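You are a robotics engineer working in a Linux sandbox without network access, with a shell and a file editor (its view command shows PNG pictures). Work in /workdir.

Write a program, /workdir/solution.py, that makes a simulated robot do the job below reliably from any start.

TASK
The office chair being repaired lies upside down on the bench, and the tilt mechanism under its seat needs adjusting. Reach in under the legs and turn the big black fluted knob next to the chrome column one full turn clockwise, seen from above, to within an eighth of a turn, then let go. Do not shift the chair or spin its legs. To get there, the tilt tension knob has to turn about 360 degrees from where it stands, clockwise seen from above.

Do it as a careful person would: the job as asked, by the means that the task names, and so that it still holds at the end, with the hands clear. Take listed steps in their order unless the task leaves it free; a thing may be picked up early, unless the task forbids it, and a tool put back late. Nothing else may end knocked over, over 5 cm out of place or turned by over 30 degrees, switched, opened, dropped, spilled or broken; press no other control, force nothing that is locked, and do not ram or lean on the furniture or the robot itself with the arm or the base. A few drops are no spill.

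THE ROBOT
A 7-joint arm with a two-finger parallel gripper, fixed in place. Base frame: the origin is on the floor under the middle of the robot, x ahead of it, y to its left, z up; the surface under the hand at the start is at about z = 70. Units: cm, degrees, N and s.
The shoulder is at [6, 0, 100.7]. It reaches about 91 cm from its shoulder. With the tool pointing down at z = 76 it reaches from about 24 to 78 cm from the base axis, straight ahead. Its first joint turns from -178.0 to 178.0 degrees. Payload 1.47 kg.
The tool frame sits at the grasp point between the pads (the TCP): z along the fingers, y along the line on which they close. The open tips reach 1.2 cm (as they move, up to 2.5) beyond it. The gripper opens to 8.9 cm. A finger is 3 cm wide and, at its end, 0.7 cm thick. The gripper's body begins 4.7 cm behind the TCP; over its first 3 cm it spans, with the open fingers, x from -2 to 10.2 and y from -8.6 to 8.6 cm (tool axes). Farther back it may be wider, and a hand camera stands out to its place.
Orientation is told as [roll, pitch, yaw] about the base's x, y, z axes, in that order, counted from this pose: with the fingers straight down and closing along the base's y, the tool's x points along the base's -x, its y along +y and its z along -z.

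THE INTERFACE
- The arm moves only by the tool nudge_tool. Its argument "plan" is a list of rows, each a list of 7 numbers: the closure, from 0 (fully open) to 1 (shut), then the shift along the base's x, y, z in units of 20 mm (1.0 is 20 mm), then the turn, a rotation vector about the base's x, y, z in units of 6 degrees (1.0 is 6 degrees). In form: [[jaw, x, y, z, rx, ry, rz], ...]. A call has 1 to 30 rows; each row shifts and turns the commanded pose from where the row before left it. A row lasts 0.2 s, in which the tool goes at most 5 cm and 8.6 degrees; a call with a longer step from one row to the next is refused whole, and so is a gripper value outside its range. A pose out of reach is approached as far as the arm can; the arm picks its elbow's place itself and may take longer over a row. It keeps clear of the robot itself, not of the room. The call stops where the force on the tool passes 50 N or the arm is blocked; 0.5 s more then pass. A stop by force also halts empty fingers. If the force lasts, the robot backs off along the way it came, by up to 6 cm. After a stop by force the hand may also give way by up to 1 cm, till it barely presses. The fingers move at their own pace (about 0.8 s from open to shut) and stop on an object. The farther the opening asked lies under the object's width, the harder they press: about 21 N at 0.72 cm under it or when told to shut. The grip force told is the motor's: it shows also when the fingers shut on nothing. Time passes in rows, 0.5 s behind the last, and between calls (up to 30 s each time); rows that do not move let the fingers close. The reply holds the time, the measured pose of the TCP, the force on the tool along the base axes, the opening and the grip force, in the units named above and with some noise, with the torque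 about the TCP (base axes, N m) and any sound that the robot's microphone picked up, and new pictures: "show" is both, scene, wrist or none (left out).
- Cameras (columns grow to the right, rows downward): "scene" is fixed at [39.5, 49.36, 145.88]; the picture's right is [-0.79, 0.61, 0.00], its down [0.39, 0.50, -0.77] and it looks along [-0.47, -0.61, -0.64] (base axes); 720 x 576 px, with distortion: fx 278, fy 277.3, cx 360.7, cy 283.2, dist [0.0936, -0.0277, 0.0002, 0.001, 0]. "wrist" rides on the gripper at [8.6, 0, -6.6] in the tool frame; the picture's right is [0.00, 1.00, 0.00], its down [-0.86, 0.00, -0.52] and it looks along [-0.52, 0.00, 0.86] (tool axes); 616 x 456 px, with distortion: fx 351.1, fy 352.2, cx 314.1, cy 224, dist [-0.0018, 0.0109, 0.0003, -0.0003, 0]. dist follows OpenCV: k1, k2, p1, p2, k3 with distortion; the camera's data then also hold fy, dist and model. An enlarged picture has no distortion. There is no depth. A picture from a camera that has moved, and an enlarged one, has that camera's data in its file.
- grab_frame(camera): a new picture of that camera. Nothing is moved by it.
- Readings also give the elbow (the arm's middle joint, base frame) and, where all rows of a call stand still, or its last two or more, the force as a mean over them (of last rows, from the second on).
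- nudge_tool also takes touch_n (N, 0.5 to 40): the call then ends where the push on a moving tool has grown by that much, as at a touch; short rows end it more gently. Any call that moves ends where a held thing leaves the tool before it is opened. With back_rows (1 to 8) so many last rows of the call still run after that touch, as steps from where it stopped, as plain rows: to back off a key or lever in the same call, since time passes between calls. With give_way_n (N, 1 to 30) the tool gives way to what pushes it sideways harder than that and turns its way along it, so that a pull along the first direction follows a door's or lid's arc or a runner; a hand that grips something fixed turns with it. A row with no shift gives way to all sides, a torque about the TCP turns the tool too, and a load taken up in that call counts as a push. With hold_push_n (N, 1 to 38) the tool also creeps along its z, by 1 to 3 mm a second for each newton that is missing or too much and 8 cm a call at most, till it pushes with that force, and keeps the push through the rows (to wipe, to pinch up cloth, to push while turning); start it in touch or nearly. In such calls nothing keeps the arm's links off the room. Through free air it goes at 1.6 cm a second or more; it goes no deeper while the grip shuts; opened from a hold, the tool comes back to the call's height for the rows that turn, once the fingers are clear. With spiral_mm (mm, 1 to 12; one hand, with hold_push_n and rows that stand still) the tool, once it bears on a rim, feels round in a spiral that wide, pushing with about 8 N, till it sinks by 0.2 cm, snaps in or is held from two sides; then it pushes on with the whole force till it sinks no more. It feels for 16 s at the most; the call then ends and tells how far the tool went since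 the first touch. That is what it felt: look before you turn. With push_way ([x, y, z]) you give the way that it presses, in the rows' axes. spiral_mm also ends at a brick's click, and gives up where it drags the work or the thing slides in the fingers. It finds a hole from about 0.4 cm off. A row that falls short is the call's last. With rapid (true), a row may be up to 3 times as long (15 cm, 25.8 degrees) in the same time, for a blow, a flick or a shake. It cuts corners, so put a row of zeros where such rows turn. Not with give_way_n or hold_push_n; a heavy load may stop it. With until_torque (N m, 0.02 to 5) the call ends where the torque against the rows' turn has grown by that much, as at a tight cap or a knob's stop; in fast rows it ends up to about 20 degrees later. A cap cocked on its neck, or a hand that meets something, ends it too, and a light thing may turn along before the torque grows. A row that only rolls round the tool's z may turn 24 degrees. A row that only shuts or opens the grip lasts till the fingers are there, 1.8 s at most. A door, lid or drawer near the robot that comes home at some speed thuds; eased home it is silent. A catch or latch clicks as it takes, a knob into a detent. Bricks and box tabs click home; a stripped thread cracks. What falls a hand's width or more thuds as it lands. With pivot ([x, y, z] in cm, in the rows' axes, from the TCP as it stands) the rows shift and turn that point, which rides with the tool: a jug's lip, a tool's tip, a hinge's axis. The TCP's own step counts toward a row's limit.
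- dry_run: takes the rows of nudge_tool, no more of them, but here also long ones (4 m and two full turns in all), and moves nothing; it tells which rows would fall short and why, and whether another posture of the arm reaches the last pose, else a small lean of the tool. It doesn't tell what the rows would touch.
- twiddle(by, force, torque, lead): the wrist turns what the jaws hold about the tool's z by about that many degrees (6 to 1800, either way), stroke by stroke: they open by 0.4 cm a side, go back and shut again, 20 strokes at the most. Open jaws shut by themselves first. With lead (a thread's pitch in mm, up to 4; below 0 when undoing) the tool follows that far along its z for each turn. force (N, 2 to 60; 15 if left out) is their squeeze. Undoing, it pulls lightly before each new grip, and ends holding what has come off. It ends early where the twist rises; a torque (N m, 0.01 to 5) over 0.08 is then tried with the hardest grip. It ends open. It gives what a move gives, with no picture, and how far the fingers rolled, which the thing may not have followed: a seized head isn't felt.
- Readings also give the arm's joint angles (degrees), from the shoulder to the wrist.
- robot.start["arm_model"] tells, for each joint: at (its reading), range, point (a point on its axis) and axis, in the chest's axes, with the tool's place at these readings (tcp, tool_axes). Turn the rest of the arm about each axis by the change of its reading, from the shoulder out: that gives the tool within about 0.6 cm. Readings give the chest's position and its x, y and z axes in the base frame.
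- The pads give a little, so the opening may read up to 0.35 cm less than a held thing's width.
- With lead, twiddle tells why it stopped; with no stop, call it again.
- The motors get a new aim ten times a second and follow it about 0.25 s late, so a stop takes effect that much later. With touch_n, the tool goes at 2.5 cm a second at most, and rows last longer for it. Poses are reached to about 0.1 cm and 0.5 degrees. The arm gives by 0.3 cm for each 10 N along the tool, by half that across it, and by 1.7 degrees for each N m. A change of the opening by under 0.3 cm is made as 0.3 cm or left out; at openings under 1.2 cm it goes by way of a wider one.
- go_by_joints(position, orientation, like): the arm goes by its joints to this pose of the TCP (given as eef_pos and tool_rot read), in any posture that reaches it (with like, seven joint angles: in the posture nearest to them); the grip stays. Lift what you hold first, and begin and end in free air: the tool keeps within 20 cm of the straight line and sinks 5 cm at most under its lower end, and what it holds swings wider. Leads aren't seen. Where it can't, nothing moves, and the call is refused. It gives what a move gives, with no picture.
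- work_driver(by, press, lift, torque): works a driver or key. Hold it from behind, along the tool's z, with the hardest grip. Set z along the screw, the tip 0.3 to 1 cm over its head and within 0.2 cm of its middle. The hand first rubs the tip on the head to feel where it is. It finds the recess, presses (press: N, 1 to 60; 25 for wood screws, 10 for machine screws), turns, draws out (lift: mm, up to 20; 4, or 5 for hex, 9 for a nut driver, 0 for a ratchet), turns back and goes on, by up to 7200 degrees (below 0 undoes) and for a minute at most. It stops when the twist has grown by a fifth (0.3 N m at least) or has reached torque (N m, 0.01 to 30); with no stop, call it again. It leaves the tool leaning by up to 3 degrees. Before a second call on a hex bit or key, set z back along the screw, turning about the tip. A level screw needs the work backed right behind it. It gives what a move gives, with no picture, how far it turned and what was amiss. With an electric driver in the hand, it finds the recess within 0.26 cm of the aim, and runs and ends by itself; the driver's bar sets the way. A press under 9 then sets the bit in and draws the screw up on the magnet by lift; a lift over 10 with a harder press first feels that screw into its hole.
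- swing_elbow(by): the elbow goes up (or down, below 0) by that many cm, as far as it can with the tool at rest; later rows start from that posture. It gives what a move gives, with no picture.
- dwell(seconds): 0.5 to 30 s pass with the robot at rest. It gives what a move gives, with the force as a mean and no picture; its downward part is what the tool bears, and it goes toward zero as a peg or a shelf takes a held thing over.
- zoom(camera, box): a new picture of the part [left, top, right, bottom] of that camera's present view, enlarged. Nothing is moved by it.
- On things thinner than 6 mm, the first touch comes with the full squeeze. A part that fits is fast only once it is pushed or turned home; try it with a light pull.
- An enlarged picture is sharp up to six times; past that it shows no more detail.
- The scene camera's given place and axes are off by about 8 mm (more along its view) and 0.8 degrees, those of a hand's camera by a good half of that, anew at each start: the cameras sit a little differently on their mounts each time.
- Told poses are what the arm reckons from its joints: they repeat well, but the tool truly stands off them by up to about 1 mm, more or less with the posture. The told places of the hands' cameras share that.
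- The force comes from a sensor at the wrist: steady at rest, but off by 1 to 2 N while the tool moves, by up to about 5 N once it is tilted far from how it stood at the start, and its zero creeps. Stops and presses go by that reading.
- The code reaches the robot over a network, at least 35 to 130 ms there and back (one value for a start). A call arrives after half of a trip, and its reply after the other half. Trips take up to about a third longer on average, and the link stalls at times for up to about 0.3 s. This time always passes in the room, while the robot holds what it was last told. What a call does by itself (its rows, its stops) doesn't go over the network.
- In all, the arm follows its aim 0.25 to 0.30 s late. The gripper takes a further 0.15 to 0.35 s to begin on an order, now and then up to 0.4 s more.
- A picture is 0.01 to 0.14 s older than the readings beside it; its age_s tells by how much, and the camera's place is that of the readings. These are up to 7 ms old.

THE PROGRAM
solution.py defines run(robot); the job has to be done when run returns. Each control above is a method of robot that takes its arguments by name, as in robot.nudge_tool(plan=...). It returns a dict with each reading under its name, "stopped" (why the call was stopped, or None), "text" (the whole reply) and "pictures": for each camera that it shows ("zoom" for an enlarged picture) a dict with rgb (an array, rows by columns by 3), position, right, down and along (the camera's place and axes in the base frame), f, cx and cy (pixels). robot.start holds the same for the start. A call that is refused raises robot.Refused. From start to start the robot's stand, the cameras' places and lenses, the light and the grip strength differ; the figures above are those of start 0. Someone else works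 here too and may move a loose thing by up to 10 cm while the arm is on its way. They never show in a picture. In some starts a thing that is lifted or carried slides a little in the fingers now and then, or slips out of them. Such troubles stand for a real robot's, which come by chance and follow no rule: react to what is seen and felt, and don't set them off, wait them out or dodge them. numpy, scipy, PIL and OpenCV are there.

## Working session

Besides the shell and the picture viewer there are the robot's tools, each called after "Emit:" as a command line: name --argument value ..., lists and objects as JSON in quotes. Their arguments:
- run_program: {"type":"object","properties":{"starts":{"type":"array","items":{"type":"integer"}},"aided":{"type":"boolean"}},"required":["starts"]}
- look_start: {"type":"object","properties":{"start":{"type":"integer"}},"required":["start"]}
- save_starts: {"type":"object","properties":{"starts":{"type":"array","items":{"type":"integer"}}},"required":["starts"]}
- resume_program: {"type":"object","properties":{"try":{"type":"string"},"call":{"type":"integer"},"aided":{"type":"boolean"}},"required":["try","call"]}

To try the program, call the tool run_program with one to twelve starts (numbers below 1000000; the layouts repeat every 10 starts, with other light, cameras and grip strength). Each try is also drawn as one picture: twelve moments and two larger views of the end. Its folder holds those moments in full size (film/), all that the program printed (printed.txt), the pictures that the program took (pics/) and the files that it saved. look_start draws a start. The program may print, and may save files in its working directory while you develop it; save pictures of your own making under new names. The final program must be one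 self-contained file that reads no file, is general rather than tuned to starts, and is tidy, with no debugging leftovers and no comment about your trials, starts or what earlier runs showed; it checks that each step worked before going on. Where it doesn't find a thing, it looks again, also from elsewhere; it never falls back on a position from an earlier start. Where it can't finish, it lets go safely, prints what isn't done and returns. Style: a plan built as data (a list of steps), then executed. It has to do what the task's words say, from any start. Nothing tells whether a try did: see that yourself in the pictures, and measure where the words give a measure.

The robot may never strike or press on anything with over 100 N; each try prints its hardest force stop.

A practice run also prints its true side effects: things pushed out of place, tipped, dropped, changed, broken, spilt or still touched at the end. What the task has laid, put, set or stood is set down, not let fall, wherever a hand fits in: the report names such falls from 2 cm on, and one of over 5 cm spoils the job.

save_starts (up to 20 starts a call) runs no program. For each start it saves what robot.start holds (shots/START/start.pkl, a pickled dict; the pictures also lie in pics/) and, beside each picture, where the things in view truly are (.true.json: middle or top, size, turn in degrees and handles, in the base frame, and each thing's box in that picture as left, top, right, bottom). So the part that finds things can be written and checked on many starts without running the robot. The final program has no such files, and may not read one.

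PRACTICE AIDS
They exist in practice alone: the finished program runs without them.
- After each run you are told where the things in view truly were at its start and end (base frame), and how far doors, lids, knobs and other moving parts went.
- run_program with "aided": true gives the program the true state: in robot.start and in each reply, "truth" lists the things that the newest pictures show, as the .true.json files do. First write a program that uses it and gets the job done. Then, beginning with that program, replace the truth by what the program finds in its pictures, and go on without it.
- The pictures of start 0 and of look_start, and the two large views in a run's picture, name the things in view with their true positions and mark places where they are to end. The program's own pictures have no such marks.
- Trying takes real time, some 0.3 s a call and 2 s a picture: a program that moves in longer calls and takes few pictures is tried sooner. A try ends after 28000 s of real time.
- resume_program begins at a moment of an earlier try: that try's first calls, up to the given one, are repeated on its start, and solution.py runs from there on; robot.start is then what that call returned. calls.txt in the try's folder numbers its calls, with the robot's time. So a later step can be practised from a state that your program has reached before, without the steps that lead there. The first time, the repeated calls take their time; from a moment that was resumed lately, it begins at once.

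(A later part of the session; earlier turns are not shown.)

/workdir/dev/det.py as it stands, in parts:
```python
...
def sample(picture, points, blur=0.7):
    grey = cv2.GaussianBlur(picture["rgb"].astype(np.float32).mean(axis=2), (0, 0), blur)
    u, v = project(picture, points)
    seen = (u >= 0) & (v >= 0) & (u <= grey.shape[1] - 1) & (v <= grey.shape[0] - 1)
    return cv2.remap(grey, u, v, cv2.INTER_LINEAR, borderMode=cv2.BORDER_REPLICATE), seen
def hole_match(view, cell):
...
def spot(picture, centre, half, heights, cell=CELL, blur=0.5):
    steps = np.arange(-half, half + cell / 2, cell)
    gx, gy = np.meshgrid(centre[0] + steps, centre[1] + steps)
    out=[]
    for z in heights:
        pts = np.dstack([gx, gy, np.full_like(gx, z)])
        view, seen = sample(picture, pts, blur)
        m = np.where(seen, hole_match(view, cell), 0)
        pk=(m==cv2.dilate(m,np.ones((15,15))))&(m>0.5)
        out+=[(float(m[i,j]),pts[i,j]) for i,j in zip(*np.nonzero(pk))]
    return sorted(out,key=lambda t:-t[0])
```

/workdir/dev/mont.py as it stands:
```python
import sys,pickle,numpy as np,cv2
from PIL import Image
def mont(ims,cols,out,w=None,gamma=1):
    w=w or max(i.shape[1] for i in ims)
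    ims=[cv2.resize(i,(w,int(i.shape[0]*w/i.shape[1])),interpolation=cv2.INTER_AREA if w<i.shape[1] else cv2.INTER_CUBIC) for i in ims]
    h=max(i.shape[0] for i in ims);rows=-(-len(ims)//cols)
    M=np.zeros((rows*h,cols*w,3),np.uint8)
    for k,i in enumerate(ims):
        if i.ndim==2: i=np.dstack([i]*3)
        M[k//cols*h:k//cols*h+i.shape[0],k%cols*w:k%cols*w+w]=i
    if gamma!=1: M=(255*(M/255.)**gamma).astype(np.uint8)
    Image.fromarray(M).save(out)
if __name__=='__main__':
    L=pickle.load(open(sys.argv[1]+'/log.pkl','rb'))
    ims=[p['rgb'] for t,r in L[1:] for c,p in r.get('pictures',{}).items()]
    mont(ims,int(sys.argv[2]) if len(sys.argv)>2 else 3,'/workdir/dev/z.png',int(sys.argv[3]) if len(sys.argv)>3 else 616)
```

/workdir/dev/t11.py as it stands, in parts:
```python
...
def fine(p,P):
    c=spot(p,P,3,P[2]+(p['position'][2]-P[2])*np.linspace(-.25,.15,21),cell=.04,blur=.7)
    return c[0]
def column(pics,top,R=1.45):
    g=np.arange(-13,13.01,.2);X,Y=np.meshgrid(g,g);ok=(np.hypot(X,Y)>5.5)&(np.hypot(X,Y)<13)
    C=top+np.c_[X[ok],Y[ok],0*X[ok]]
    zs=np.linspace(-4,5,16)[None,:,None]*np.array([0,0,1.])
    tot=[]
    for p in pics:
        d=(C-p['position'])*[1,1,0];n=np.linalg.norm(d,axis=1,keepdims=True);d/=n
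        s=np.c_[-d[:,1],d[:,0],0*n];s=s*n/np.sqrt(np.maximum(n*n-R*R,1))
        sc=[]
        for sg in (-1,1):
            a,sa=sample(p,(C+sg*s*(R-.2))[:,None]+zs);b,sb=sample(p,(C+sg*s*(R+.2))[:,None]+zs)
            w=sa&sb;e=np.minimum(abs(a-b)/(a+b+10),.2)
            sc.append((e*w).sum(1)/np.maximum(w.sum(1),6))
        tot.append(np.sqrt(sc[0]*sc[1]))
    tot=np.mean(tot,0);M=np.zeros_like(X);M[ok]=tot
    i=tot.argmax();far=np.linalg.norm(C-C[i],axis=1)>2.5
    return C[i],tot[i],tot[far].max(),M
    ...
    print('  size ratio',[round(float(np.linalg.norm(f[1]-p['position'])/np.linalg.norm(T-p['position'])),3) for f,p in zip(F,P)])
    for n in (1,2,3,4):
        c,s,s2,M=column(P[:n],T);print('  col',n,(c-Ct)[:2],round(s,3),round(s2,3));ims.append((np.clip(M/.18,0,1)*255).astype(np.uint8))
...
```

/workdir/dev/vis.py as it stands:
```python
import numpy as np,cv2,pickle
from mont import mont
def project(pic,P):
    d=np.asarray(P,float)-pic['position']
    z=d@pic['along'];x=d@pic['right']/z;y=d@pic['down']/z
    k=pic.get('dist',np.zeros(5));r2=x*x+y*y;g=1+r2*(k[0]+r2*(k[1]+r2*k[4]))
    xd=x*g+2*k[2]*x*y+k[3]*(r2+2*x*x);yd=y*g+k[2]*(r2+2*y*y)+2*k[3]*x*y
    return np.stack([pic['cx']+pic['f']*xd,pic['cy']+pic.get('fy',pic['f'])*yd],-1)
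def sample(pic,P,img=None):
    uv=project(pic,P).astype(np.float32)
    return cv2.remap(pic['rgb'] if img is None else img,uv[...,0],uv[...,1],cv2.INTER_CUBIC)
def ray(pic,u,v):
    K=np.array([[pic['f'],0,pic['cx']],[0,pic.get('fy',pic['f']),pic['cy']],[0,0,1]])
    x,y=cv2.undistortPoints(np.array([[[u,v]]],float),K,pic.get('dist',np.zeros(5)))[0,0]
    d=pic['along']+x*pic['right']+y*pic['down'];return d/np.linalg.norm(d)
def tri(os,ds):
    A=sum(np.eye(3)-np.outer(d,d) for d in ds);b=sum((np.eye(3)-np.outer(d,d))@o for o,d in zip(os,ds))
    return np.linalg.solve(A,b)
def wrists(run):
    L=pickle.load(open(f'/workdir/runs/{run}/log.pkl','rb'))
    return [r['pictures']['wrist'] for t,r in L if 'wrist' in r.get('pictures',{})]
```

View /workdir/dev/z.png

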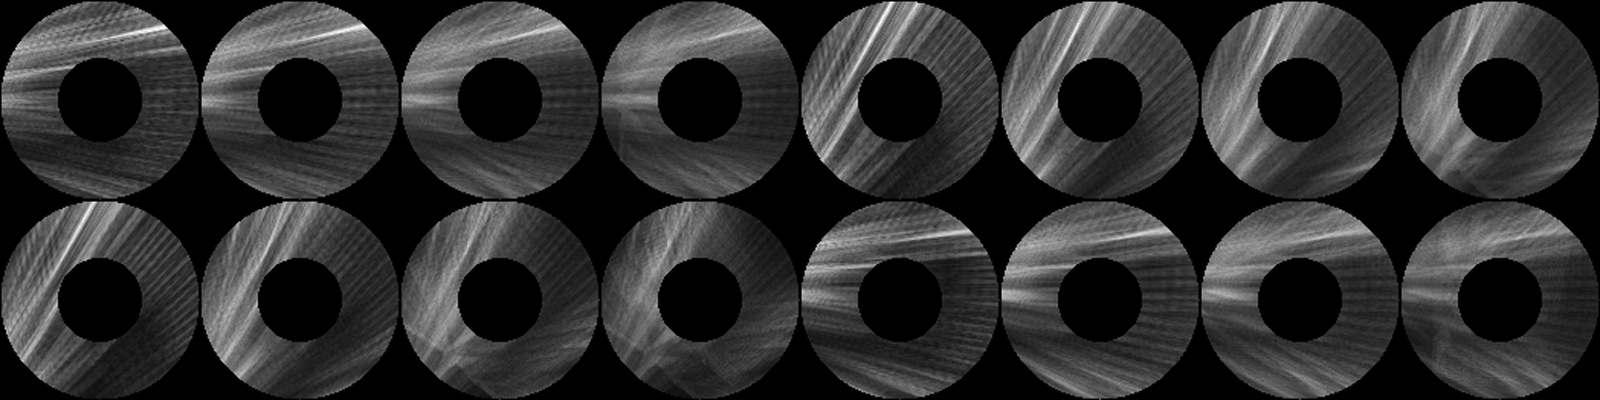

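```bash
cd /workdir/dev; python3 - <<'E'
s=open('det.py').read()
s=s.replace("""        m = np.where(seen, hole_match(view, cell), 0)
""","""        n=int(FACE_RADIUS/cell)
        seen=cv2.erode(seen.astype(np.uint8),np.ones((n,n)),borderValue=0)>0
        seen[:n]=seen[-n:]=False;seen[:,:n]=seen[:,-n:]=False
        m = np.where(seen, hole_match(view, cell), 0)
""")
open('det.py','w').write(s)
s=open('t11.py').read()
a=s.index('def column');b=s.index('ims=[]')
s=s[:a]+'''def column(pics,top,R=1.4):
    g=np.arange(-13,13.01,.2);X,Y=np.meshgrid(g,g);ok=(np.hypot(X,Y)>5.5)&(np.hypot(X,Y)<13)
    C=top+np.c_[X[ok],Y[ok],0*X[ok]]
    up=np.array([0,0,1.])
    zs=np.linspace(-4,6,21)[None,:,None]*up
    tot=[]
    for p in pics:
        d=(C-p['position'])*[1,1,0];n=np.linalg.norm(d,axis=1,keepdims=True);d/=n
        s=np.c_[-d[:,1],d[:,0],0*n];s=s*n/np.sqrt(np.maximum(n*n-R*R,1))
        sc=[]
        for sg in (-1,1):
            E=(C+sg*s*R)[:,None]+zs
            a,sa=sample(p,E-.15*s[:,None]);b,sb=sample(p,E+.15*s[:,None])
            c,_=sample(p,E-.15*up);e,_=sample(p,E+.15*up)
            w=sa&sb
            gx,gz=abs(a-b),abs(c-e)
            v=(gx-1.5*gz)/(gx+1.5*gz+.04*(a+b)+2)
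            sc.append((v*w).sum(1)/np.maximum(w.sum(1),8))
        tot.append(np.minimum(*sc)*.5+.25*(sc[0]+sc[1]))
    tot=np.mean(tot,0);M=np.zeros_like(X);M[ok]=tot
    i=tot.argmax();far=np.linalg.norm(C-C[i],axis=1)>2.5
    return C[i],tot[i],tot[far].max(),M
'''+s[b:].replace('M/.18','M/.6').replace("for n in (1,2,3,4)","for n in (1,3,4,5)")
s=s.replace("spot(p,P,3,","spot(p,P,7,").replace("cell=.04","cell=.06").replace("-.25,.15,21","-.25,.15,11")
open('t11.py','w').write(s)
E
python3 t11.py 002_start2 002_start0 004_start3 005_start19
```

```text
   0.96 [ 0.86 -0.34 -0.19] drop 19.049999999999997
   0.95 [ 0.62 -0.28 -0.14] drop 14.36
   0.96 [-0.28 -0.22  0.39] drop 12.959999999999994
   0.96 [-0.22 -0.22  0.36] drop 12.159999999999997
002_start2 2 [ 25.13  -0.6  -12.02]
002_start2 3 [-0.   -0.27  0.2 ]
002_start2 4 [-0.09 -0.26  0.24]
  size ratio [1.024, 1.025, 0.989, 0.989]
  col 1 [ 4.61 -1.26] 0.659 0.491
  col 3 [ 1.01 -0.66] 0.41 0.35
  col 4 [ 0.01 -0.46] 0.351 0.25
  col 5 [ 0.01 -0.46] 0.351 0.25
   0.95 [ 0.8  -0.82 -0.95] drop 19.08
   0.96 [ 1.82 -2.08 -1.87] drop 14.39
   0.97 [ 0.68 -0.82 -1.18] drop 13.120000000000005
   0.97 [ 0.08 -0.22 -0.61] drop 12.14
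002_start0 2 [ 0.08  0.08 -0.46]
002_start0 3 [ 0.22 -0.15 -0.59]
002_start0 4 [ 0.14 -0.1  -0.54]
  size ratio [1.021, 1.088, 1.048, 1.005]
  col 1 [ 3.34 -5.3 ] 0.461 0.427
  col 3 [ 0.34 -0.3 ] 0.325 0.243
  col 4 [-0.06  0.5 ] 0.312 0.157
  col 5 [-0.06  0.5 ] 0.312 0.157
   0.95 [ 0.92 -0.4  -0.95] drop 19.060000000000002
   0.97 [ 0.86 -0.52 -1.15] drop 12.739999999999995
   0.97 [ 0.32 -0.1  -1.31] drop 10.099999999999994
   0.97 [ 0.14  0.14 -0.8 ] drop 8.909999999999997
   0.95 [ 0.08  0.08 -1.62] drop 7.709999999999994
004_start3 2 [-0.26  0.95 -0.17]
004_start3 3 [-0.29  0.86 -0.2 ]
004_start3 4 [ 0.07  0.37 -0.54]
004_start3 5 [ 0.15  0.22 -0.66]
  size ratio [1.021, 1.04, 1.046, 1.014, 1.114]
  col 1 [ 3.75 -5.18] 0.427 0.36
  col 3 [0.15 0.62] 0.25 0.118
  col 4 [0.15 0.42] 0.234 0.139
  col 5 [0.15 0.22] 0.239 0.144
   0.95 [ 0.8   0.14 -0.95] drop 19.099999999999994
   0.96 [ 1.1   0.14 -1.2 ] drop 13.340000000000003
   0.96 [ 0.38  0.08 -0.98] drop 10.870000000000005
   0.96 [ 0.02  0.02 -0.83] drop 9.25
   0.96 [ 0.32  0.08 -2.  ] drop 7.989999999999995
005_start19 2 [ 4.95  0.4  -3.13]
005_start19 3 [-0.62  0.03 -0.28]
005_start19 4 [-0.2   0.04 -0.52]
005_start19 5 [ 0.14  0.07 -0.74]
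  size ratio [1.016, 1.034, 1.016, 1.001, 1.144]
  col 1 [ 3.84 -0.33] 0.405 0.335
  col 3 [0.64 0.07] 0.325 0.237
  col 4 [0.64 0.07] 0.312 0.186
  col 5 [0.24 0.07] 0.311 0.151
```

View /workdir/dev/z.png

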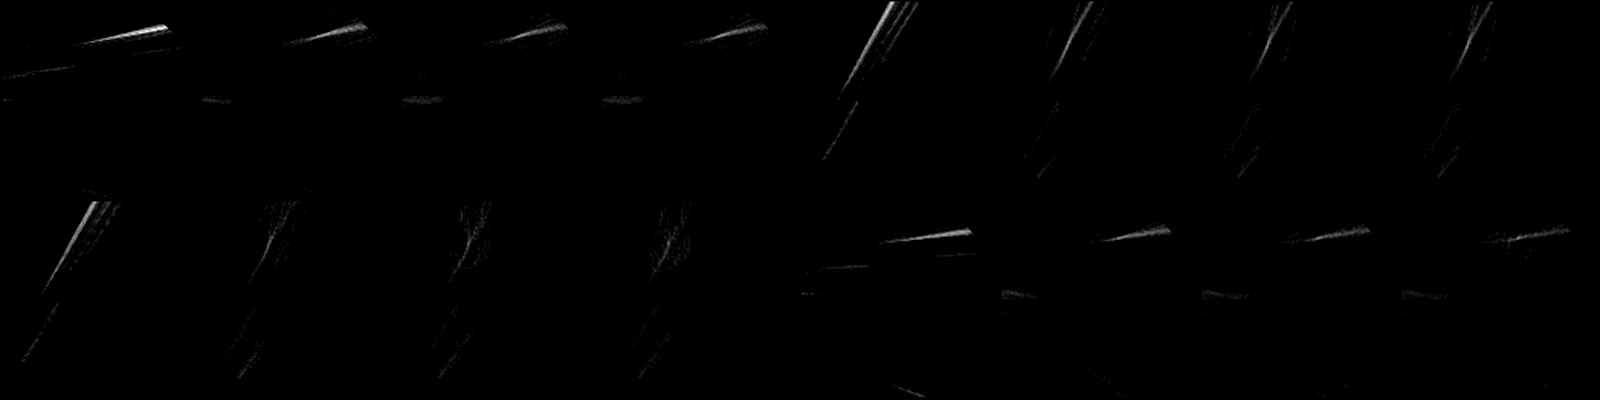

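```bash
cd /workdir; ls; ls dev runs; cat dev/lib.py; cat dev/ex3.py
```

```text
dev
m_scene_0.png
m_scene_10.png
m_wrist_0.png
m_wrist_10.png
pics
runs
shots
solution.py
start0
dev:
common_head.py
det.py
ex2.py
ex3.py
kin.py
lib.py
mont.py
t1.py
t10.py
t11.py
t2.py
t3.py
t4.py
t5.py
t6.py
t7.py
t8.py
t9.py
vis.py
z.png

runs:
002_start0
002_start2
003_start3
004_start3
005_start1
005_start19
005_start5
005_start6
import numpy as np, pickle
from scipy.spatial.transform import Rotation as Rot
from scipy.optimize import least_squares
R0=np.diag([-1.,1,-1])
class Arm:
    def __init__(s,start):
        m=start['arm_model']; s.at=np.array(m['at']); s.rng=np.array(m['range'])
        C=np.array(start['chest axes']).T; c=np.array(start['chest position'])
        s.pt=np.array(m['point'])@C.T+c; s.ax=np.array(m['axis'])@C.T
        s.ax/=np.linalg.norm(s.ax,axis=1)[:,None]
        s.tcp=C@np.array(m['tcp'])+c; s.R=C@np.array(m['tool_axes']).T
    def fk(s,q):
        R=np.eye(3);t=np.zeros(3);pts=[]
        for i in range(7):
            pts.append(R@s.pt[i]+t)
            Ri=Rot.from_rotvec(s.ax[i]*np.radians(q[i]-s.at[i])).as_matrix()
            t=R@(s.pt[i]-Ri@s.pt[i])+t;R=R@Ri
        return R@s.tcp+t,R@s.R,np.array(pts)
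    def ik(s,p,R,q0,w=1e-3):
        def f(q):
            a,b,_=s.fk(q)
            return np.r_[a-p,30*Rot.from_matrix(b@R.T).as_rotvec(),w*(q-q0)]
        r=least_squares(f,np.clip(q0,s.rng[:,0]+1e-3,s.rng[:,1]-1e-3),bounds=(s.rng[:,0],s.rng[:,1]))
        return r.x,np.linalg.norm(r.fun[:6])
def toolR(az,tilt):
    a,t=np.radians([az,tilt])
    z=np.array([np.cos(a)*np.cos(t),np.sin(a)*np.cos(t),-np.sin(t)])
    x=np.array([np.cos(a)*np.sin(t),np.sin(a)*np.sin(t),np.cos(t)])
    return np.c_[x,np.cross(z,x),z]

np.set_printoptions(precision=2,suppress=True,linewidth=200)
def Rof(r): return Rot.from_euler('xyz',r['tool_rot'],degrees=True).as_matrix()@R0
def rpy(R): return Rot.from_matrix(R@R0).as_euler('xyz',degrees=True).tolist()
class Bot:
    def __init__(s,robot):
        s.robot=robot;s.r=robot.start;s.log=[('start',robot.start)];s.arm=Arm(robot.start);s.jaw=0
    def rec(s,tag,r):
        s.log.append((tag,r))
        if 'eef_pos' in r:
            s.r=r
            kn=[t.get('now') for t in r.get('truth',[]) if 'knob' in t['name']] if isinstance(r.get('truth'),list) else r.get('truth')
            print(tag,r['time'],r['eef_pos'],r['tool_rot'],'F',r['wrist_force'],'M',r['moment'],r['opening'],r['finger_force'],r['joint angles'],r['elbow'],r['stopped'],kn,file=open('trace.txt','a'))
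        return r
    def save(s): pickle.dump(s.log,open('log.pkl','wb'))
    def rows(s,p,R,step=3.,turn=6.):
        p0=np.array(s.r['eef_pos']);rv=Rot.from_matrix(R@Rof(s.r).T).as_rotvec(degrees=True)
        n=max(1,int(np.ceil(max(np.linalg.norm(p-p0)/step,np.linalg.norm(rv)/turn))))
        return [[s.jaw,*((p-p0)/n/2),*(rv/n/6)]]*n
    def move(s,p,R,tag='move',show='none',step=3.,turn=6.,**k):
        rows=s.rows(np.array(p,float),R,step,turn)
        rows=[[float(v) for v in r] for r in rows]
        if show!='none': k['show']=show
        return s.rec(tag,s.robot.nudge_tool(plan=rows,**k))
    def joints(s,p,R,q0):
        q,e=s.arm.ik(np.array(p),R,np.array(q0,float))
        return s.rec('joints',s.robot.go_by_joints(position=[float(v) for v in p],orientation=rpy(R),like=q.tolist()))
    def pic(s,tag,cam='wrist'): return s.rec(tag,s.robot.grab_frame(camera=cam))
def unit(az): return np.array([np.cos(np.radians(az)),np.sin(np.radians(az)),0])
def truth(r,name):
    t=r['truth']
    if isinstance(t,dict): t=t['things']
    return [x for x in t if x['name']==name][0]
def run(robot):
    b=Bot(robot)
    try:
        S=np.array([6.,0,0])
        p=np.array(b.r['eef_pos']);d=p-S;r=np.hypot(*d[:2]);az0=np.degrees(np.arctan2(d[1],d[0]))
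        def posture(q):
            p,R,_=b.arm.fk(q);b.rec('joints',robot.go_by_joints(position=p.tolist(),orientation=rpy(R),like=[float(v) for v in q]))
            open('trace.txt','a').write(f'   wanted {np.array(q)}\n')
        q=np.array(b.r['joint angles']);qm=q.copy();qm[1]=min(q[1],-19);qm[3]=147;qm[5]+=q[1]+q[3]-qm[1]-qm[3]
        posture(qm);b.pic('sc','scene');posture([q[0],-2,az0-q[0],171,0,-64,0])
        K=None
        def survey(a,tag):
            posture([a,-2,0,171,0,-64,0])
            return b.pic(tag)
        survey(az0,'pan')
        for a in sorted([az0+30*k for k in range(-7,8) if k and abs(az0+30*k)<100]): survey(a,'pan')
        for t,r in b.log:
            for x in r.get('truth',[]):
                if 'knob' in x['name']: K=np.array(x['centre'])
        az=np.degrees(np.arctan2(K[1],K[0]-6))
        chair=-45 if az<-30 else 0
        survey(az,'s0')
        T=40;a0=chair+6;a1=a0-40
        G=K+[0,0,0.2]
        def pose(a,back=1.): return G-toolR(a,T)[:,2]*back,toolR(a,T)
        b.move(K-unit(az)*24+[0,0,7],toolR(az,15),'ap',show='wrist')
        b.move(K-unit(az)*14+[0,0,4],toolR(az,22),'ap',show='wrist')
        b.move(K-unit(az)*7+[0,0,2],toolR(az,T),'ap',show='wrist')
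        b.move(*pose(az),'in',show='wrist',step=1,touch_n=8)
        assert np.linalg.norm(np.array(b.r['eef_pos'])-pose(az)[0])<.4
        def arc(f,t,tag,**k):
            n=int(np.ceil(abs(t-f)/5))
            piv=(K-np.array(b.r['eef_pos']))*[1,1,0]
            b.rec(tag,robot.nudge_tool(plan=[[b.jaw,0,0,0,0,0,float(t-f)/n/6]]*n,pivot=piv.tolist(),show='wrist',**k))
            assert np.linalg.norm(np.array(b.r['eef_pos'])-pose(t)[0])<.7
        arc(az,a1,'back',touch_n=8);arc(a1,a0,'back',touch_n=8);b.pic('sc','scene')
        for s in (40,25,10):
            b.jaw=1;b.rec('shut',robot.nudge_tool(plan=[[1,0,0,0,0,0,0]]))
            arc(a0,a0-s,'turn',touch_n=15,until_torque=1.2)
            if s==40: b.pic('sc','scene')
            b.jaw=0;b.rec('open',robot.nudge_tool(plan=[[0,0,0,0,0,0,0]]))
            arc(a0-s,a0,'back',touch_n=8)
        arc(a0,az,'back')
        b.move(K-unit(az)*7+[0,0,2],toolR(az,T),'out',show='wrist')
    finally: b.save()
```

```bash
cd /workdir; cat dev/det.py; cat dev/t10.py; cat dev/t11.py; cat dev/vis.py; cat dev/mont.py; cat dev/t3.py
```

```text
import numpy as np,cv2
HOLE_RADIUS=0.65;FACE_RADIUS=1.6;CELL=0.13
def project(picture, points):
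    d = points - picture["position"]
    depth = np.maximum(d @ picture["along"], 1e-3)
    x, y = d @ picture["right"] / depth, d @ picture["down"] / depth
    k1, k2, p1, p2, k3 = picture.get("dist", np.zeros(5))
    r2 = np.minimum(x * x + y * y, 4.0)
    gain = 1 + r2 * (k1 + r2 * (k2 + r2 * k3))
    u = picture["cx"] + picture["f"] * (x * gain + 2 * p1 * x * y + p2 * (r2 + 2 * x * x))
    v = picture["cy"] + picture.get("fy", picture["f"]) * (y * gain + p1 * (r2 + 2 * y * y) + 2 * p2 * x * y)
    return u.astype(np.float32), v.astype(np.float32)
def sample(picture, points, blur=0.7):
    grey = cv2.GaussianBlur(picture["rgb"].astype(np.float32).mean(axis=2), (0, 0), blur)
    u, v = project(picture, points)
    seen = (u >= 0) & (v >= 0) & (u <= grey.shape[1] - 1) & (v <= grey.shape[0] - 1)
    return cv2.remap(grey, u, v, cv2.INTER_LINEAR, borderMode=cv2.BORDER_REPLICATE), seen
def hole_match(view, cell):
    n = int(FACE_RADIUS / cell)
    radius = cell * np.hypot(*np.mgrid[-n:n + 1, -n:n + 1])
    disc = (radius <= FACE_RADIUS) / np.sum(radius <= FACE_RADIUS)
    face = np.clip((radius - HOLE_RADIUS) / 0.3 + 0.5, 0, 1)
    face -= np.sum(disc * face)
    face /= np.sqrt(np.sum(disc * face ** 2))
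    mean = cv2.filter2D(view, -1, disc)
    spread = cv2.filter2D(view * view, -1, disc) - mean ** 2
    return cv2.filter2D(view, -1, disc * face) / np.sqrt(np.maximum(spread, 0) + (0.03 * mean + 0.5) ** 2)
def spot(picture, centre, half, heights, cell=CELL, blur=0.5):
    steps = np.arange(-half, half + cell / 2, cell)
    gx, gy = np.meshgrid(centre[0] + steps, centre[1] + steps)
    out=[]
    for z in heights:
        pts = np.dstack([gx, gy, np.full_like(gx, z)])
        view, seen = sample(picture, pts, blur)
        n=int(FACE_RADIUS/cell)
        seen=cv2.erode(seen.astype(np.uint8),np.ones((n,n)),borderValue=0)>0
        seen[:n]=seen[-n:]=False;seen[:,:n]=seen[:,-n:]=False
        m = np.where(seen, hole_match(view, cell), 0)
        pk=(m==cv2.dilate(m,np.ones((15,15))))&(m>0.5)
        out+=[(float(m[i,j]),pts[i,j]) for i,j in zip(*np.nonzero(pk))]
    return sorted(out,key=lambda t:-t[0])
from det import *
import pickle,glob,time,sys
from mont import mont
np.set_printoptions(precision=1,suppress=True,linewidth=200)
crops=[]
for run in sys.argv[1:]:
    L=pickle.load(open(f'../runs/{run}/log.pkl','rb'))
    K=[np.array(x['centre']) for t,r in L for x in r.get('truth',[]) if 'knob' in x['name']][0]+[0,0,3.6]
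    for t,r in L[1:]:
        if t not in('pan','s0','ap','in','move') or 'wrist' not in r.get('pictures',{}):continue
        p=r['pictures']['wrist'];a=p['along']*[1,1,0];a/=np.linalg.norm(a)
        t0=time.time()
        c=spot(p,p['position']+a*30,32,p['position'][2]-np.geomspace(7,34,17))
        def ang(P): 
            a=P-p['position'];b=K-p['position'];return np.degrees(np.arccos(min(1,a@b/np.linalg.norm(a)/np.linalg.norm(b))))
        tr=[x for x in c if ang(x[1])<3];fa=[x for x in c if ang(x[1])>=3]
        print(run,t,'true',(round(tr[0][0],2),tr[0][1]-K) if tr else None,'false',(round(fa[0][0],2),fa[0][1]) if fa else None,round(time.time()-t0,1))
        if fa and fa[0][0]>.7:
            u,v=project(p,fa[0][1]);im=cv2.getRectSubPix(p['rgb'],(60,60),(float(u),float(v)));im=cv2.resize(im,(180,180));cv2.putText(im,'%.2f'%fa[0][0],(0,15),0,.5,(255,255,0));crops.append(im)
mont(crops,8,'z.png')
from det import *
import pickle,sys
from mont import mont
from vis import tri
np.set_printoptions(precision=2,suppress=True,linewidth=200)
def unit(a): a=np.radians(a);return np.stack([np.cos(a),np.sin(a),0*a],-1)
def fine(p,P):
    c=spot(p,P,7,P[2]+(p['position'][2]-P[2])*np.linspace(-.25,.15,11),cell=.06,blur=.7)
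    return c[0]
def column(pics,top,R=1.4):
    g=np.arange(-13,13.01,.2);X,Y=np.meshgrid(g,g);ok=(np.hypot(X,Y)>5.5)&(np.hypot(X,Y)<13)
    C=top+np.c_[X[ok],Y[ok],0*X[ok]]
    up=np.array([0,0,1.])
    zs=np.linspace(-4,6,21)[None,:,None]*up
    tot=[]
    for p in pics:
        d=(C-p['position'])*[1,1,0];n=np.linalg.norm(d,axis=1,keepdims=True);d/=n
        s=np.c_[-d[:,1],d[:,0],0*n];s=s*n/np.sqrt(np.maximum(n*n-R*R,1))
        sc=[]
        for sg in (-1,1):
            E=(C+sg*s*R)[:,None]+zs
            a,sa=sample(p,E-.15*s[:,None]);b,sb=sample(p,E+.15*s[:,None])
            c,_=sample(p,E-.15*up);e,_=sample(p,E+.15*up)
            w=sa&sb
            gx,gz=abs(a-b),abs(c-e)
            v=(gx-1.5*gz)/(gx+1.5*gz+.04*(a+b)+2)
            sc.append((v*w).sum(1)/np.maximum(w.sum(1),8))
        tot.append(np.minimum(*sc)*.5+.25*(sc[0]+sc[1]))
    tot=np.mean(tot,0);M=np.zeros_like(X);M[ok]=tot
    i=tot.argmax();far=np.linalg.norm(C-C[i],axis=1)>2.5
    return C[i],tot[i],tot[far].max(),M
ims=[]
for run in sys.argv[1:]:
    L=pickle.load(open(f'../runs/{run}/log.pkl','rb'))
    K=[np.array(x['centre']) for t,r in L for x in r.get('truth',[]) if 'knob' in x['name']][0]+[0,0,3.6]
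    Ct=[np.array(x['centre']) for t,r in L for x in r.get('truth',[]) if 'lift column' in x['name']][0]
    P=[r['pictures']['wrist'] for t,r in L[1:] if t in('s0','ap','in','move') and 'wrist' in r.get('pictures',{})]
    if run.startswith('002'): P=[P[0]]+P[5:]
    P=P[:5]
    F=[fine(p,K) for p in P]
    for f,p in zip(F,P): print('  ',round(f[0],2),f[1]-K,'drop',p['position'][2]-K[2])
    ds=[(f[1]-p['position'])/np.linalg.norm(f[1]-p['position']) for f,p in zip(F,P)]
    for n in range(2,len(P)+1): T=tri([p['position'] for p in P[:n]],ds[:n]);print(run,n,T-K)
    print('  size ratio',[round(float(np.linalg.norm(f[1]-p['position'])/np.linalg.norm(T-p['position'])),3) for f,p in zip(F,P)])
    for n in (1,3,4,5):
        c,s,s2,M=column(P[:n],T);print('  col',n,(c-Ct)[:2],round(s,3),round(s2,3));ims.append((np.clip(M/.6,0,1)*255).astype(np.uint8))
mont(ims,8,'z.png',200)
import numpy as np,cv2,pickle
from mont import mont
def project(pic,P):
    d=np.asarray(P,float)-pic['position']
    z=d@pic['along'];x=d@pic['right']/z;y=d@pic['down']/z
    k=pic.get('dist',np.zeros(5));r2=x*x+y*y;g=1+r2*(k[0]+r2*(k[1]+r2*k[4]))
    xd=x*g+2*k[2]*x*y+k[3]*(r2+2*x*x);yd=y*g+k[2]*(r2+2*y*y)+2*k[3]*x*y
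    return np.stack([pic['cx']+pic['f']*xd,pic['cy']+pic.get('fy',pic['f'])*yd],-1)
def sample(pic,P,img=None):
    uv=project(pic,P).astype(np.float32)
    return cv2.remap(pic['rgb'] if img is None else img,uv[...,0],uv[...,1],cv2.INTER_CUBIC)
def ray(pic,u,v):
    K=np.array([[pic['f'],0,pic['cx']],[0,pic.get('fy',pic['f']),pic['cy']],[0,0,1]])
    x,y=cv2.undistortPoints(np.array([[[u,v]]],float),K,pic.get('dist',np.zeros(5)))[0,0]
    d=pic['along']+x*pic['right']+y*pic['down'];return d/np.linalg.norm(d)
def tri(os,ds):
    A=sum(np.eye(3)-np.outer(d,d) for d in ds);b=sum((np.eye(3)-np.outer(d,d))@o for o,d in zip(os,ds))
    return np.linalg.solve(A,b)
def wrists(run):
    L=pickle.load(open(f'/workdir/runs/{run}/log.pkl','rb'))
    return [r['pictures']['wrist'] for t,r in L if 'wrist' in r.get('pictures',{})]
import sys,pickle,numpy as np,cv2
from PIL import Image
def mont(ims,cols,out,w=None,gamma=1):
    w=w or max(i.shape[1] for i in ims)
    ims=[cv2.resize(i,(w,int(i.shape[0]*w/i.shape[1])),interpolation=cv2.INTER_AREA if w<i.shape[1] else cv2.INTER_CUBIC) for i in ims]
    h=max(i.shape[0] for i in ims);rows=-(-len(ims)//cols)
    M=np.zeros((rows*h,cols*w,3),np.uint8)
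    for k,i in enumerate(ims):
        if i.ndim==2: i=np.dstack([i]*3)
        M[k//cols*h:k//cols*h+i.shape[0],k%cols*w:k%cols*w+w]=i
    if gamma!=1: M=(255*(M/255.)**gamma).astype(np.uint8)
    Image.fromarray(M).save(out)
if __name__=='__main__':
    L=pickle.load(open(sys.argv[1]+'/log.pkl','rb'))
    ims=[p['rgb'] for t,r in L[1:] for c,p in r.get('pictures',{}).items()]
    mont(ims,int(sys.argv[2]) if len(sys.argv)>2 else 3,'/workdir/dev/z.png',int(sys.argv[3]) if len(sys.argv)>3 else 616)
from lib import *
def jac(A,q):
    R=np.eye(3);t=np.zeros(3);pts=[];axs=[]
    for i in range(7):
        pts.append(R@A.pt[i]+t);axs.append(R@A.ax[i])
        Ri=Rot.from_rotvec(A.ax[i]*np.radians(q[i]-A.at[i])).as_matrix()
        t=R@(A.pt[i]-Ri@A.pt[i])+t;R=R@Ri
    p=R@A.tcp+t;axs=np.array(axs)
    return p,R@A.R,np.r_[np.cross(axs,p-np.array(pts)).T/100,axs.T]
def follow(A,q,poses,lam=1e-4):
    q=np.array(q,float);out=[]
    for p,R in poses:
        for it in range(8):
            a,b,J=jac(A,q);e=np.r_[(p-a)/100,Rot.from_matrix(R@b.T).as_rotvec()]
            dq=np.degrees(J.T@np.linalg.solve(J@J.T+lam*np.eye(6),e))
            q=np.clip(q+dq*min(1,5/max(1e-9,abs(dq).max())),A.rng[:,0],A.rng[:,1])
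        out.append((q.copy(),np.linalg.norm(e[:3])*100))
    return out
def line(p0,R0_,p1,R1,n=20):
    rv=Rot.from_matrix(R1@R0_.T).as_rotvec()
    return [(p0+(p1-p0)*s,Rot.from_rotvec(rv*s).as_matrix()@R0_) for s in np.arange(1,n+1)/n]
if __name__=='__main__':
  for run in ['003_start3','002_start2']:
    L=pickle.load(open(f'../runs/{run}/log.pkl','rb'));A=Arm(L[0][1])
    L=[(t,r) for t,r in L if 'eef_pos' in r]
    for (t0,a),(t1,b) in zip(L,L[1:]):
        if t1!='move':continue
        o=follow(A,a['joint angles'],line(np.array(a['eef_pos']),Rof(a),np.array(b['eef_pos']),Rof(b)))
        print(o[-1][0],round(o[-1][1],2),b['joint angles'])
```

```bash
cd /workdir; cat runs/005_start19/trace.txt | cut -c1-260; python3 dev/mont.py runs/005_start19 5 400
```

```text
joints 2.1 [34.72, 19.61, 90.43] [0.0, 0.0, 0.0] F [0.1, -0.2, -0.1] M [0.04, 0.02, 0.01] 8.88 0.0 [33.1, -19.0, 1.1, 147.1, 0.5, 51.9, -146.1] [2.09, -2.41, 130.1] None [720.0]
   wanted [  33.5  -19.     0.9  147.     0.1   52.  -145.6]
joints 5.8 [42.36, 25.06, 98.92] [0.3, 75.0, -145.3] F [-0.2, -0.1, 0.4] M [-0.01, 0.03, 0.0] 8.88 0.2 [37.7, -1.8, -2.8, 171.0, 0.5, -64.2, -0.3] [9.59, 2.38, 130.12] None [720.0]
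   wanted [ 33.5  -2.    1.  171.    0.  -64.    0. ]
joints 6.6 [42.4, 25.05, 98.96] [0.6, 75.1, -145.0] F [-0.1, 0.2, 0.5] M [-0.03, 0.05, -0.02] 8.88 0.1 [37.6, -1.7, -2.8, 170.9, 0.5, -64.3, -0.3] [9.61, 2.51, 130.1] None [720.0]
   wanted [ 34.5  -2.    0.  171.    0.  -64.    0. ]
joints 9.9 [9.43, -44.0, 98.99] [0.5, 75.0, 95.1] F [0.0, -0.4, -0.3] M [-0.03, 0.01, 0.02] 8.88 0.0 [-77.0, -2.1, -8.8, 171.1, -0.4, -63.9, -0.4] [6.09, -4.21, 130.22] None [720.0]
   wanted [-85.5  -2.    0.  171.    0.  -64.    0. ]
joints 11.4 [31.1, -36.32, 98.97] [0.7, 75.0, 124.9] F [0.2, -0.2, 0.1] M [0.03, 0.01, 0.02] 8.88 0.1 [-59.3, -2.1, 4.6, 171.0, 1.1, -63.9, -0.2] [8.49, -3.39, 130.2] None [720.0]
   wanted [-55.5  -2.    0.  171.    0.  -64.    0. ]
joints 13.7 [45.79, -19.13, 98.98] [0.6, 74.9, 154.9] F [-0.1, -0.5, 0.1] M [0.03, 0.01, 0.08] 8.88 0.0 [-43.2, -2.2, 17.3, 171.1, -0.5, -63.9, 0.6] [9.9, -1.49, 130.18] None [720.0]
   wanted [-25.5  -2.    0.  171.    0.  -64.    0. ]
joints 15.6 [49.96, 3.33, 98.96] [-0.6, 75.2, -176.1] F [0.1, -0.1, 0.2] M [0.01, 0.04, 0.03] 8.88 0.0 [4.3, -1.8, -0.2, 171.1, -0.2, -64.6, 0.2] [10.32, 0.29, 130.11] None [720.0]
   wanted [  4.5  -2.    0.  171.    0.  -64.    0. ]
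joints 18.5 [25.06, 39.79, 99.01] [-0.4, 75.0, -115.9] F [-0.2, -0.3, 0.7] M [-0.07, 0.04, 0.01] 8.88 0.1 [58.2, -2.3, 6.0, 171.1, -0.4, -63.8, 0.4] [7.71, 3.7, 130.2] None [720.0]
   wanted [ 64.5  -2.    0.  171.    0.  -64.    0. ]
joints 20.1 [2.53, 44.0, 99.04] [0.1, 75.0, -85.5] F [0.3, 0.0, 0.4] M [-0.05, 0.01, 0.03] 8.88 0.1 [71.4, -2.5, 23.0, 171.1, -0.2, -63.7, 1.0] [5.2, 4.01, 130.2] None [720.0]
   wanted [ 94.5  -2.    0.  171.    0.  -64.    0. ]
joints 23.1 [50.08, 2.76, 99.07] [-0.1, 75.0, -176.7] F [0.2, -0.3, 0.6] M [0.02, 0.1, 0.05] 8.88 0.1 [22.1, -2.4, -18.1, 171.0, 0.8, -63.8, -0.9] [10.09, -0.11, 130.21] None [720.0]
   wanted [  3.47  -2.     0.   171.     0.   -64.     0.  ]
ap 24.6 [59.61, 3.24, 93.32] [-0.2, 75.0, -176.7] F [0.1, -0.3, 0.2] M [0.03, 0.05, 0.05] 8.88 0.1 [19.1, 24.3, -17.1, 150.3, -1.9, -68.8, 7.4] [22.18, 4.0, 125.38] None [720.0]
ap 26.9 [69.46, 3.78, 90.4] [-0.1, 68.2, -176.6] F [0.1, -0.1, 0.7] M [0.0, 0.1, 0.03] 8.88 0.0 [16.0, 33.0, -15.4, 130.0, -4.7, -50.6, 10.5] [25.8, 4.2, 122.52] None [720.0]
ap 28.3 [76.56, 4.24, 88.4] [0.3, 49.9, -176.4] F [-0.4, 0.0, 0.3] M [0.0, 0.0, 0.01] 8.88 0.0 [6.4, 34.4, -6.5, 110.0, -15.9, -14.8, 16.5] [26.8, 1.69, 121.89] None [720.0]
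in 31.4 [82.58, 4.66, 87.13] [0.3, 49.9, -176.4] F [-0.4, 0.3, 0.6] M [-0.03, 0.02, -0.03] 8.88 0.1 [2.8, 45.1, -1.9, 92.8, -15.9, -8.2, 15.4] [30.41, 0.99, 117.68] None [720.0]
back 33.7 [82.85, 5.22, 87.32] [0.0, 50.2, 146.2] F [-0.1, -0.3, 0.7] M [0.06, 0.05, 0.04] 8.88 0.0 [44.1, 61.7, -51.4, 81.5, 6.0, 17.8, 54.7] [28.51, 16.1, 111.69] None [720.0]
back 36.2 [82.63, 4.72, 87.23] [-0.1, 50.0, -173.9] F [-0.1, 0.1, 0.3] M [0.0, 0.01, 0.01] 8.88 0.0 [-2.5, 45.4, 4.4, 92.7, -17.0, -8.1, 10.9] [30.5, -0.7, 117.61] None [720.0]
shut 38.3 [82.61, 4.64, 87.23] [-0.1, 50.0, -174.0] F [-0.4, -0.9, 0.5] M [0.19, 0.17, 0.26] 6.11 21.2 [-2.4, 45.4, 4.2, 92.6, -16.9, -8.0, 10.9] [30.5, -0.7, 117.61] None [719.8]
turn 40.5 [82.78, 5.22, 87.27] [-0.5, 49.7, 146.1] F [-2.7, -2.3, 1.8] M [0.24, -0.09, 0.14] 6.08 19.9 [43.5, 61.0, -50.5, 81.9, 5.8, 17.4, 54.2] [28.5, 15.79, 112.01] None [758.3]
open 42.0 [82.86, 5.32, 87.18] [-0.5, 49.7, 145.6] F [-0.3, -0.4, 0.1] M [0.04, -0.02, 0.08] 8.88 0.0 [43.7, 61.5, -50.8, 81.3, 5.9, 18.2, 54.9] [28.59, 15.9, 111.8] None [758.6]
back 44.2 [82.51, 4.75, 87.26] [-0.1, 50.1, -173.7] F [-0.3, -0.4, -0.3] M [0.04, -0.05, 0.05] 8.83 0.0 [-2.6, 45.2, 4.5, 93.0, -17.4, -8.2, 11.1] [30.49, -0.71, 117.63] None [758.6]
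shut 46.2 [82.54, 4.64, 87.22] [-0.1, 50.1, -173.9] F [0.7, -2.8, 0.5] M [0.16, 0.14, 0.22] 6.21 20.5 [-2.7, 45.3, 4.5, 92.9, -17.3, -8.2, 11.1] [30.49, -0.71, 117.63] None [758.4]
turn 47.8 [82.62, 5.01, 87.3] [-0.6, 49.9, 161.1] F [-2.3, -4.1, 1.4] M [0.26, 0.04, 0.22] 6.21 20.9 [35.0, 52.5, -37.8, 90.0, 3.2, 1.6, 36.7] [28.99, 12.12, 115.31] None [783.0]
open 49.2 [82.62, 5.12, 87.2] [-0.4, 49.8, 161.0] F [-0.2, -0.2, 0.1] M [0.03, -0.01, 0.04] 8.88 0.2 [35.3, 52.8, -38.1, 89.7, 3.3, 2.1, 37.0] [29.02, 12.3, 115.1] None [783.4]
back 51.6 [82.59, 4.8, 87.19] [-0.4, 50.0, -174.1] F [0.0, -0.2, 0.8] M [0.02, 0.09, 0.05] 8.88 0.0 [-2.6, 45.3, 4.7, 92.8, -16.0, -8.1, 9.9] [30.49, -0.69, 117.6] None [783.4]
shut 53.5 [82.6, 4.63, 87.21] [-0.2, 50.1, -174.3] F [1.3, -2.6, 0.5] M [-0.13, -0.11, -0.24] 6.16 20.6 [-2.1, 45.3, 4.0, 92.9, -15.7, -8.2, 10.2] [30.5, -0.5, 117.59] None [783.3]
turn 54.6 [82.61, 4.78, 87.24] [-0.4, 50.0, 176.1] F [0.8, -4.0, 1.2] M [-0.04, 0.11, 0.18] 6.16 21.0 [15.1, 45.8, -14.9, 93.0, -6.2, -7.2, 19.7] [30.09, 5.11, 117.49] None [792.7]
open 57.0 [82.55, 4.68, 87.24] [-0.4, 50.0, 175.9] F [-0.1, -0.4, 0.4] M [0.04, 0.04, 0.05] 8.88 0.0 [15.3, 45.8, -15.2, 93.2, -6.0, -7.3, 19.8] [30.0, 5.21, 117.5] None [792.9]
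back 58.2 [82.63, 4.68, 87.24] [0.2, 49.8, -173.9] F [-0.4, -0.6, 0.1] M [0.05, -0.03, 0.07] 8.88 0.1 [-1.8, 45.2, 3.8, 92.7, -15.4, -7.8, 9.8] [30.5, -0.4, 117.58] None [792.9]
back 59.8 [82.65, 4.71, 87.22] [-0.1, 49.7, -176.4] F [-0.3, -0.2, 0.0] M [0.02, -0.03, 0.02] 8.88 0.0 [2.1, 45.1, -0.6, 92.8, -13.2, -7.8, 12.2] [30.4, 0.88, 117.7] None [792.9]
out 61.8 [76.44, 4.37, 88.3] [-0.1, 50.0, -176.5] F [-0.5, -0.3, -0.1] M [0.03, -0.05, 0.05] 8.88 0.1 [5.3, 34.3, -4.5, 110.5, -12.5, -15.2, 12.8] [26.79, 1.49, 121.98] None [792.9]
```

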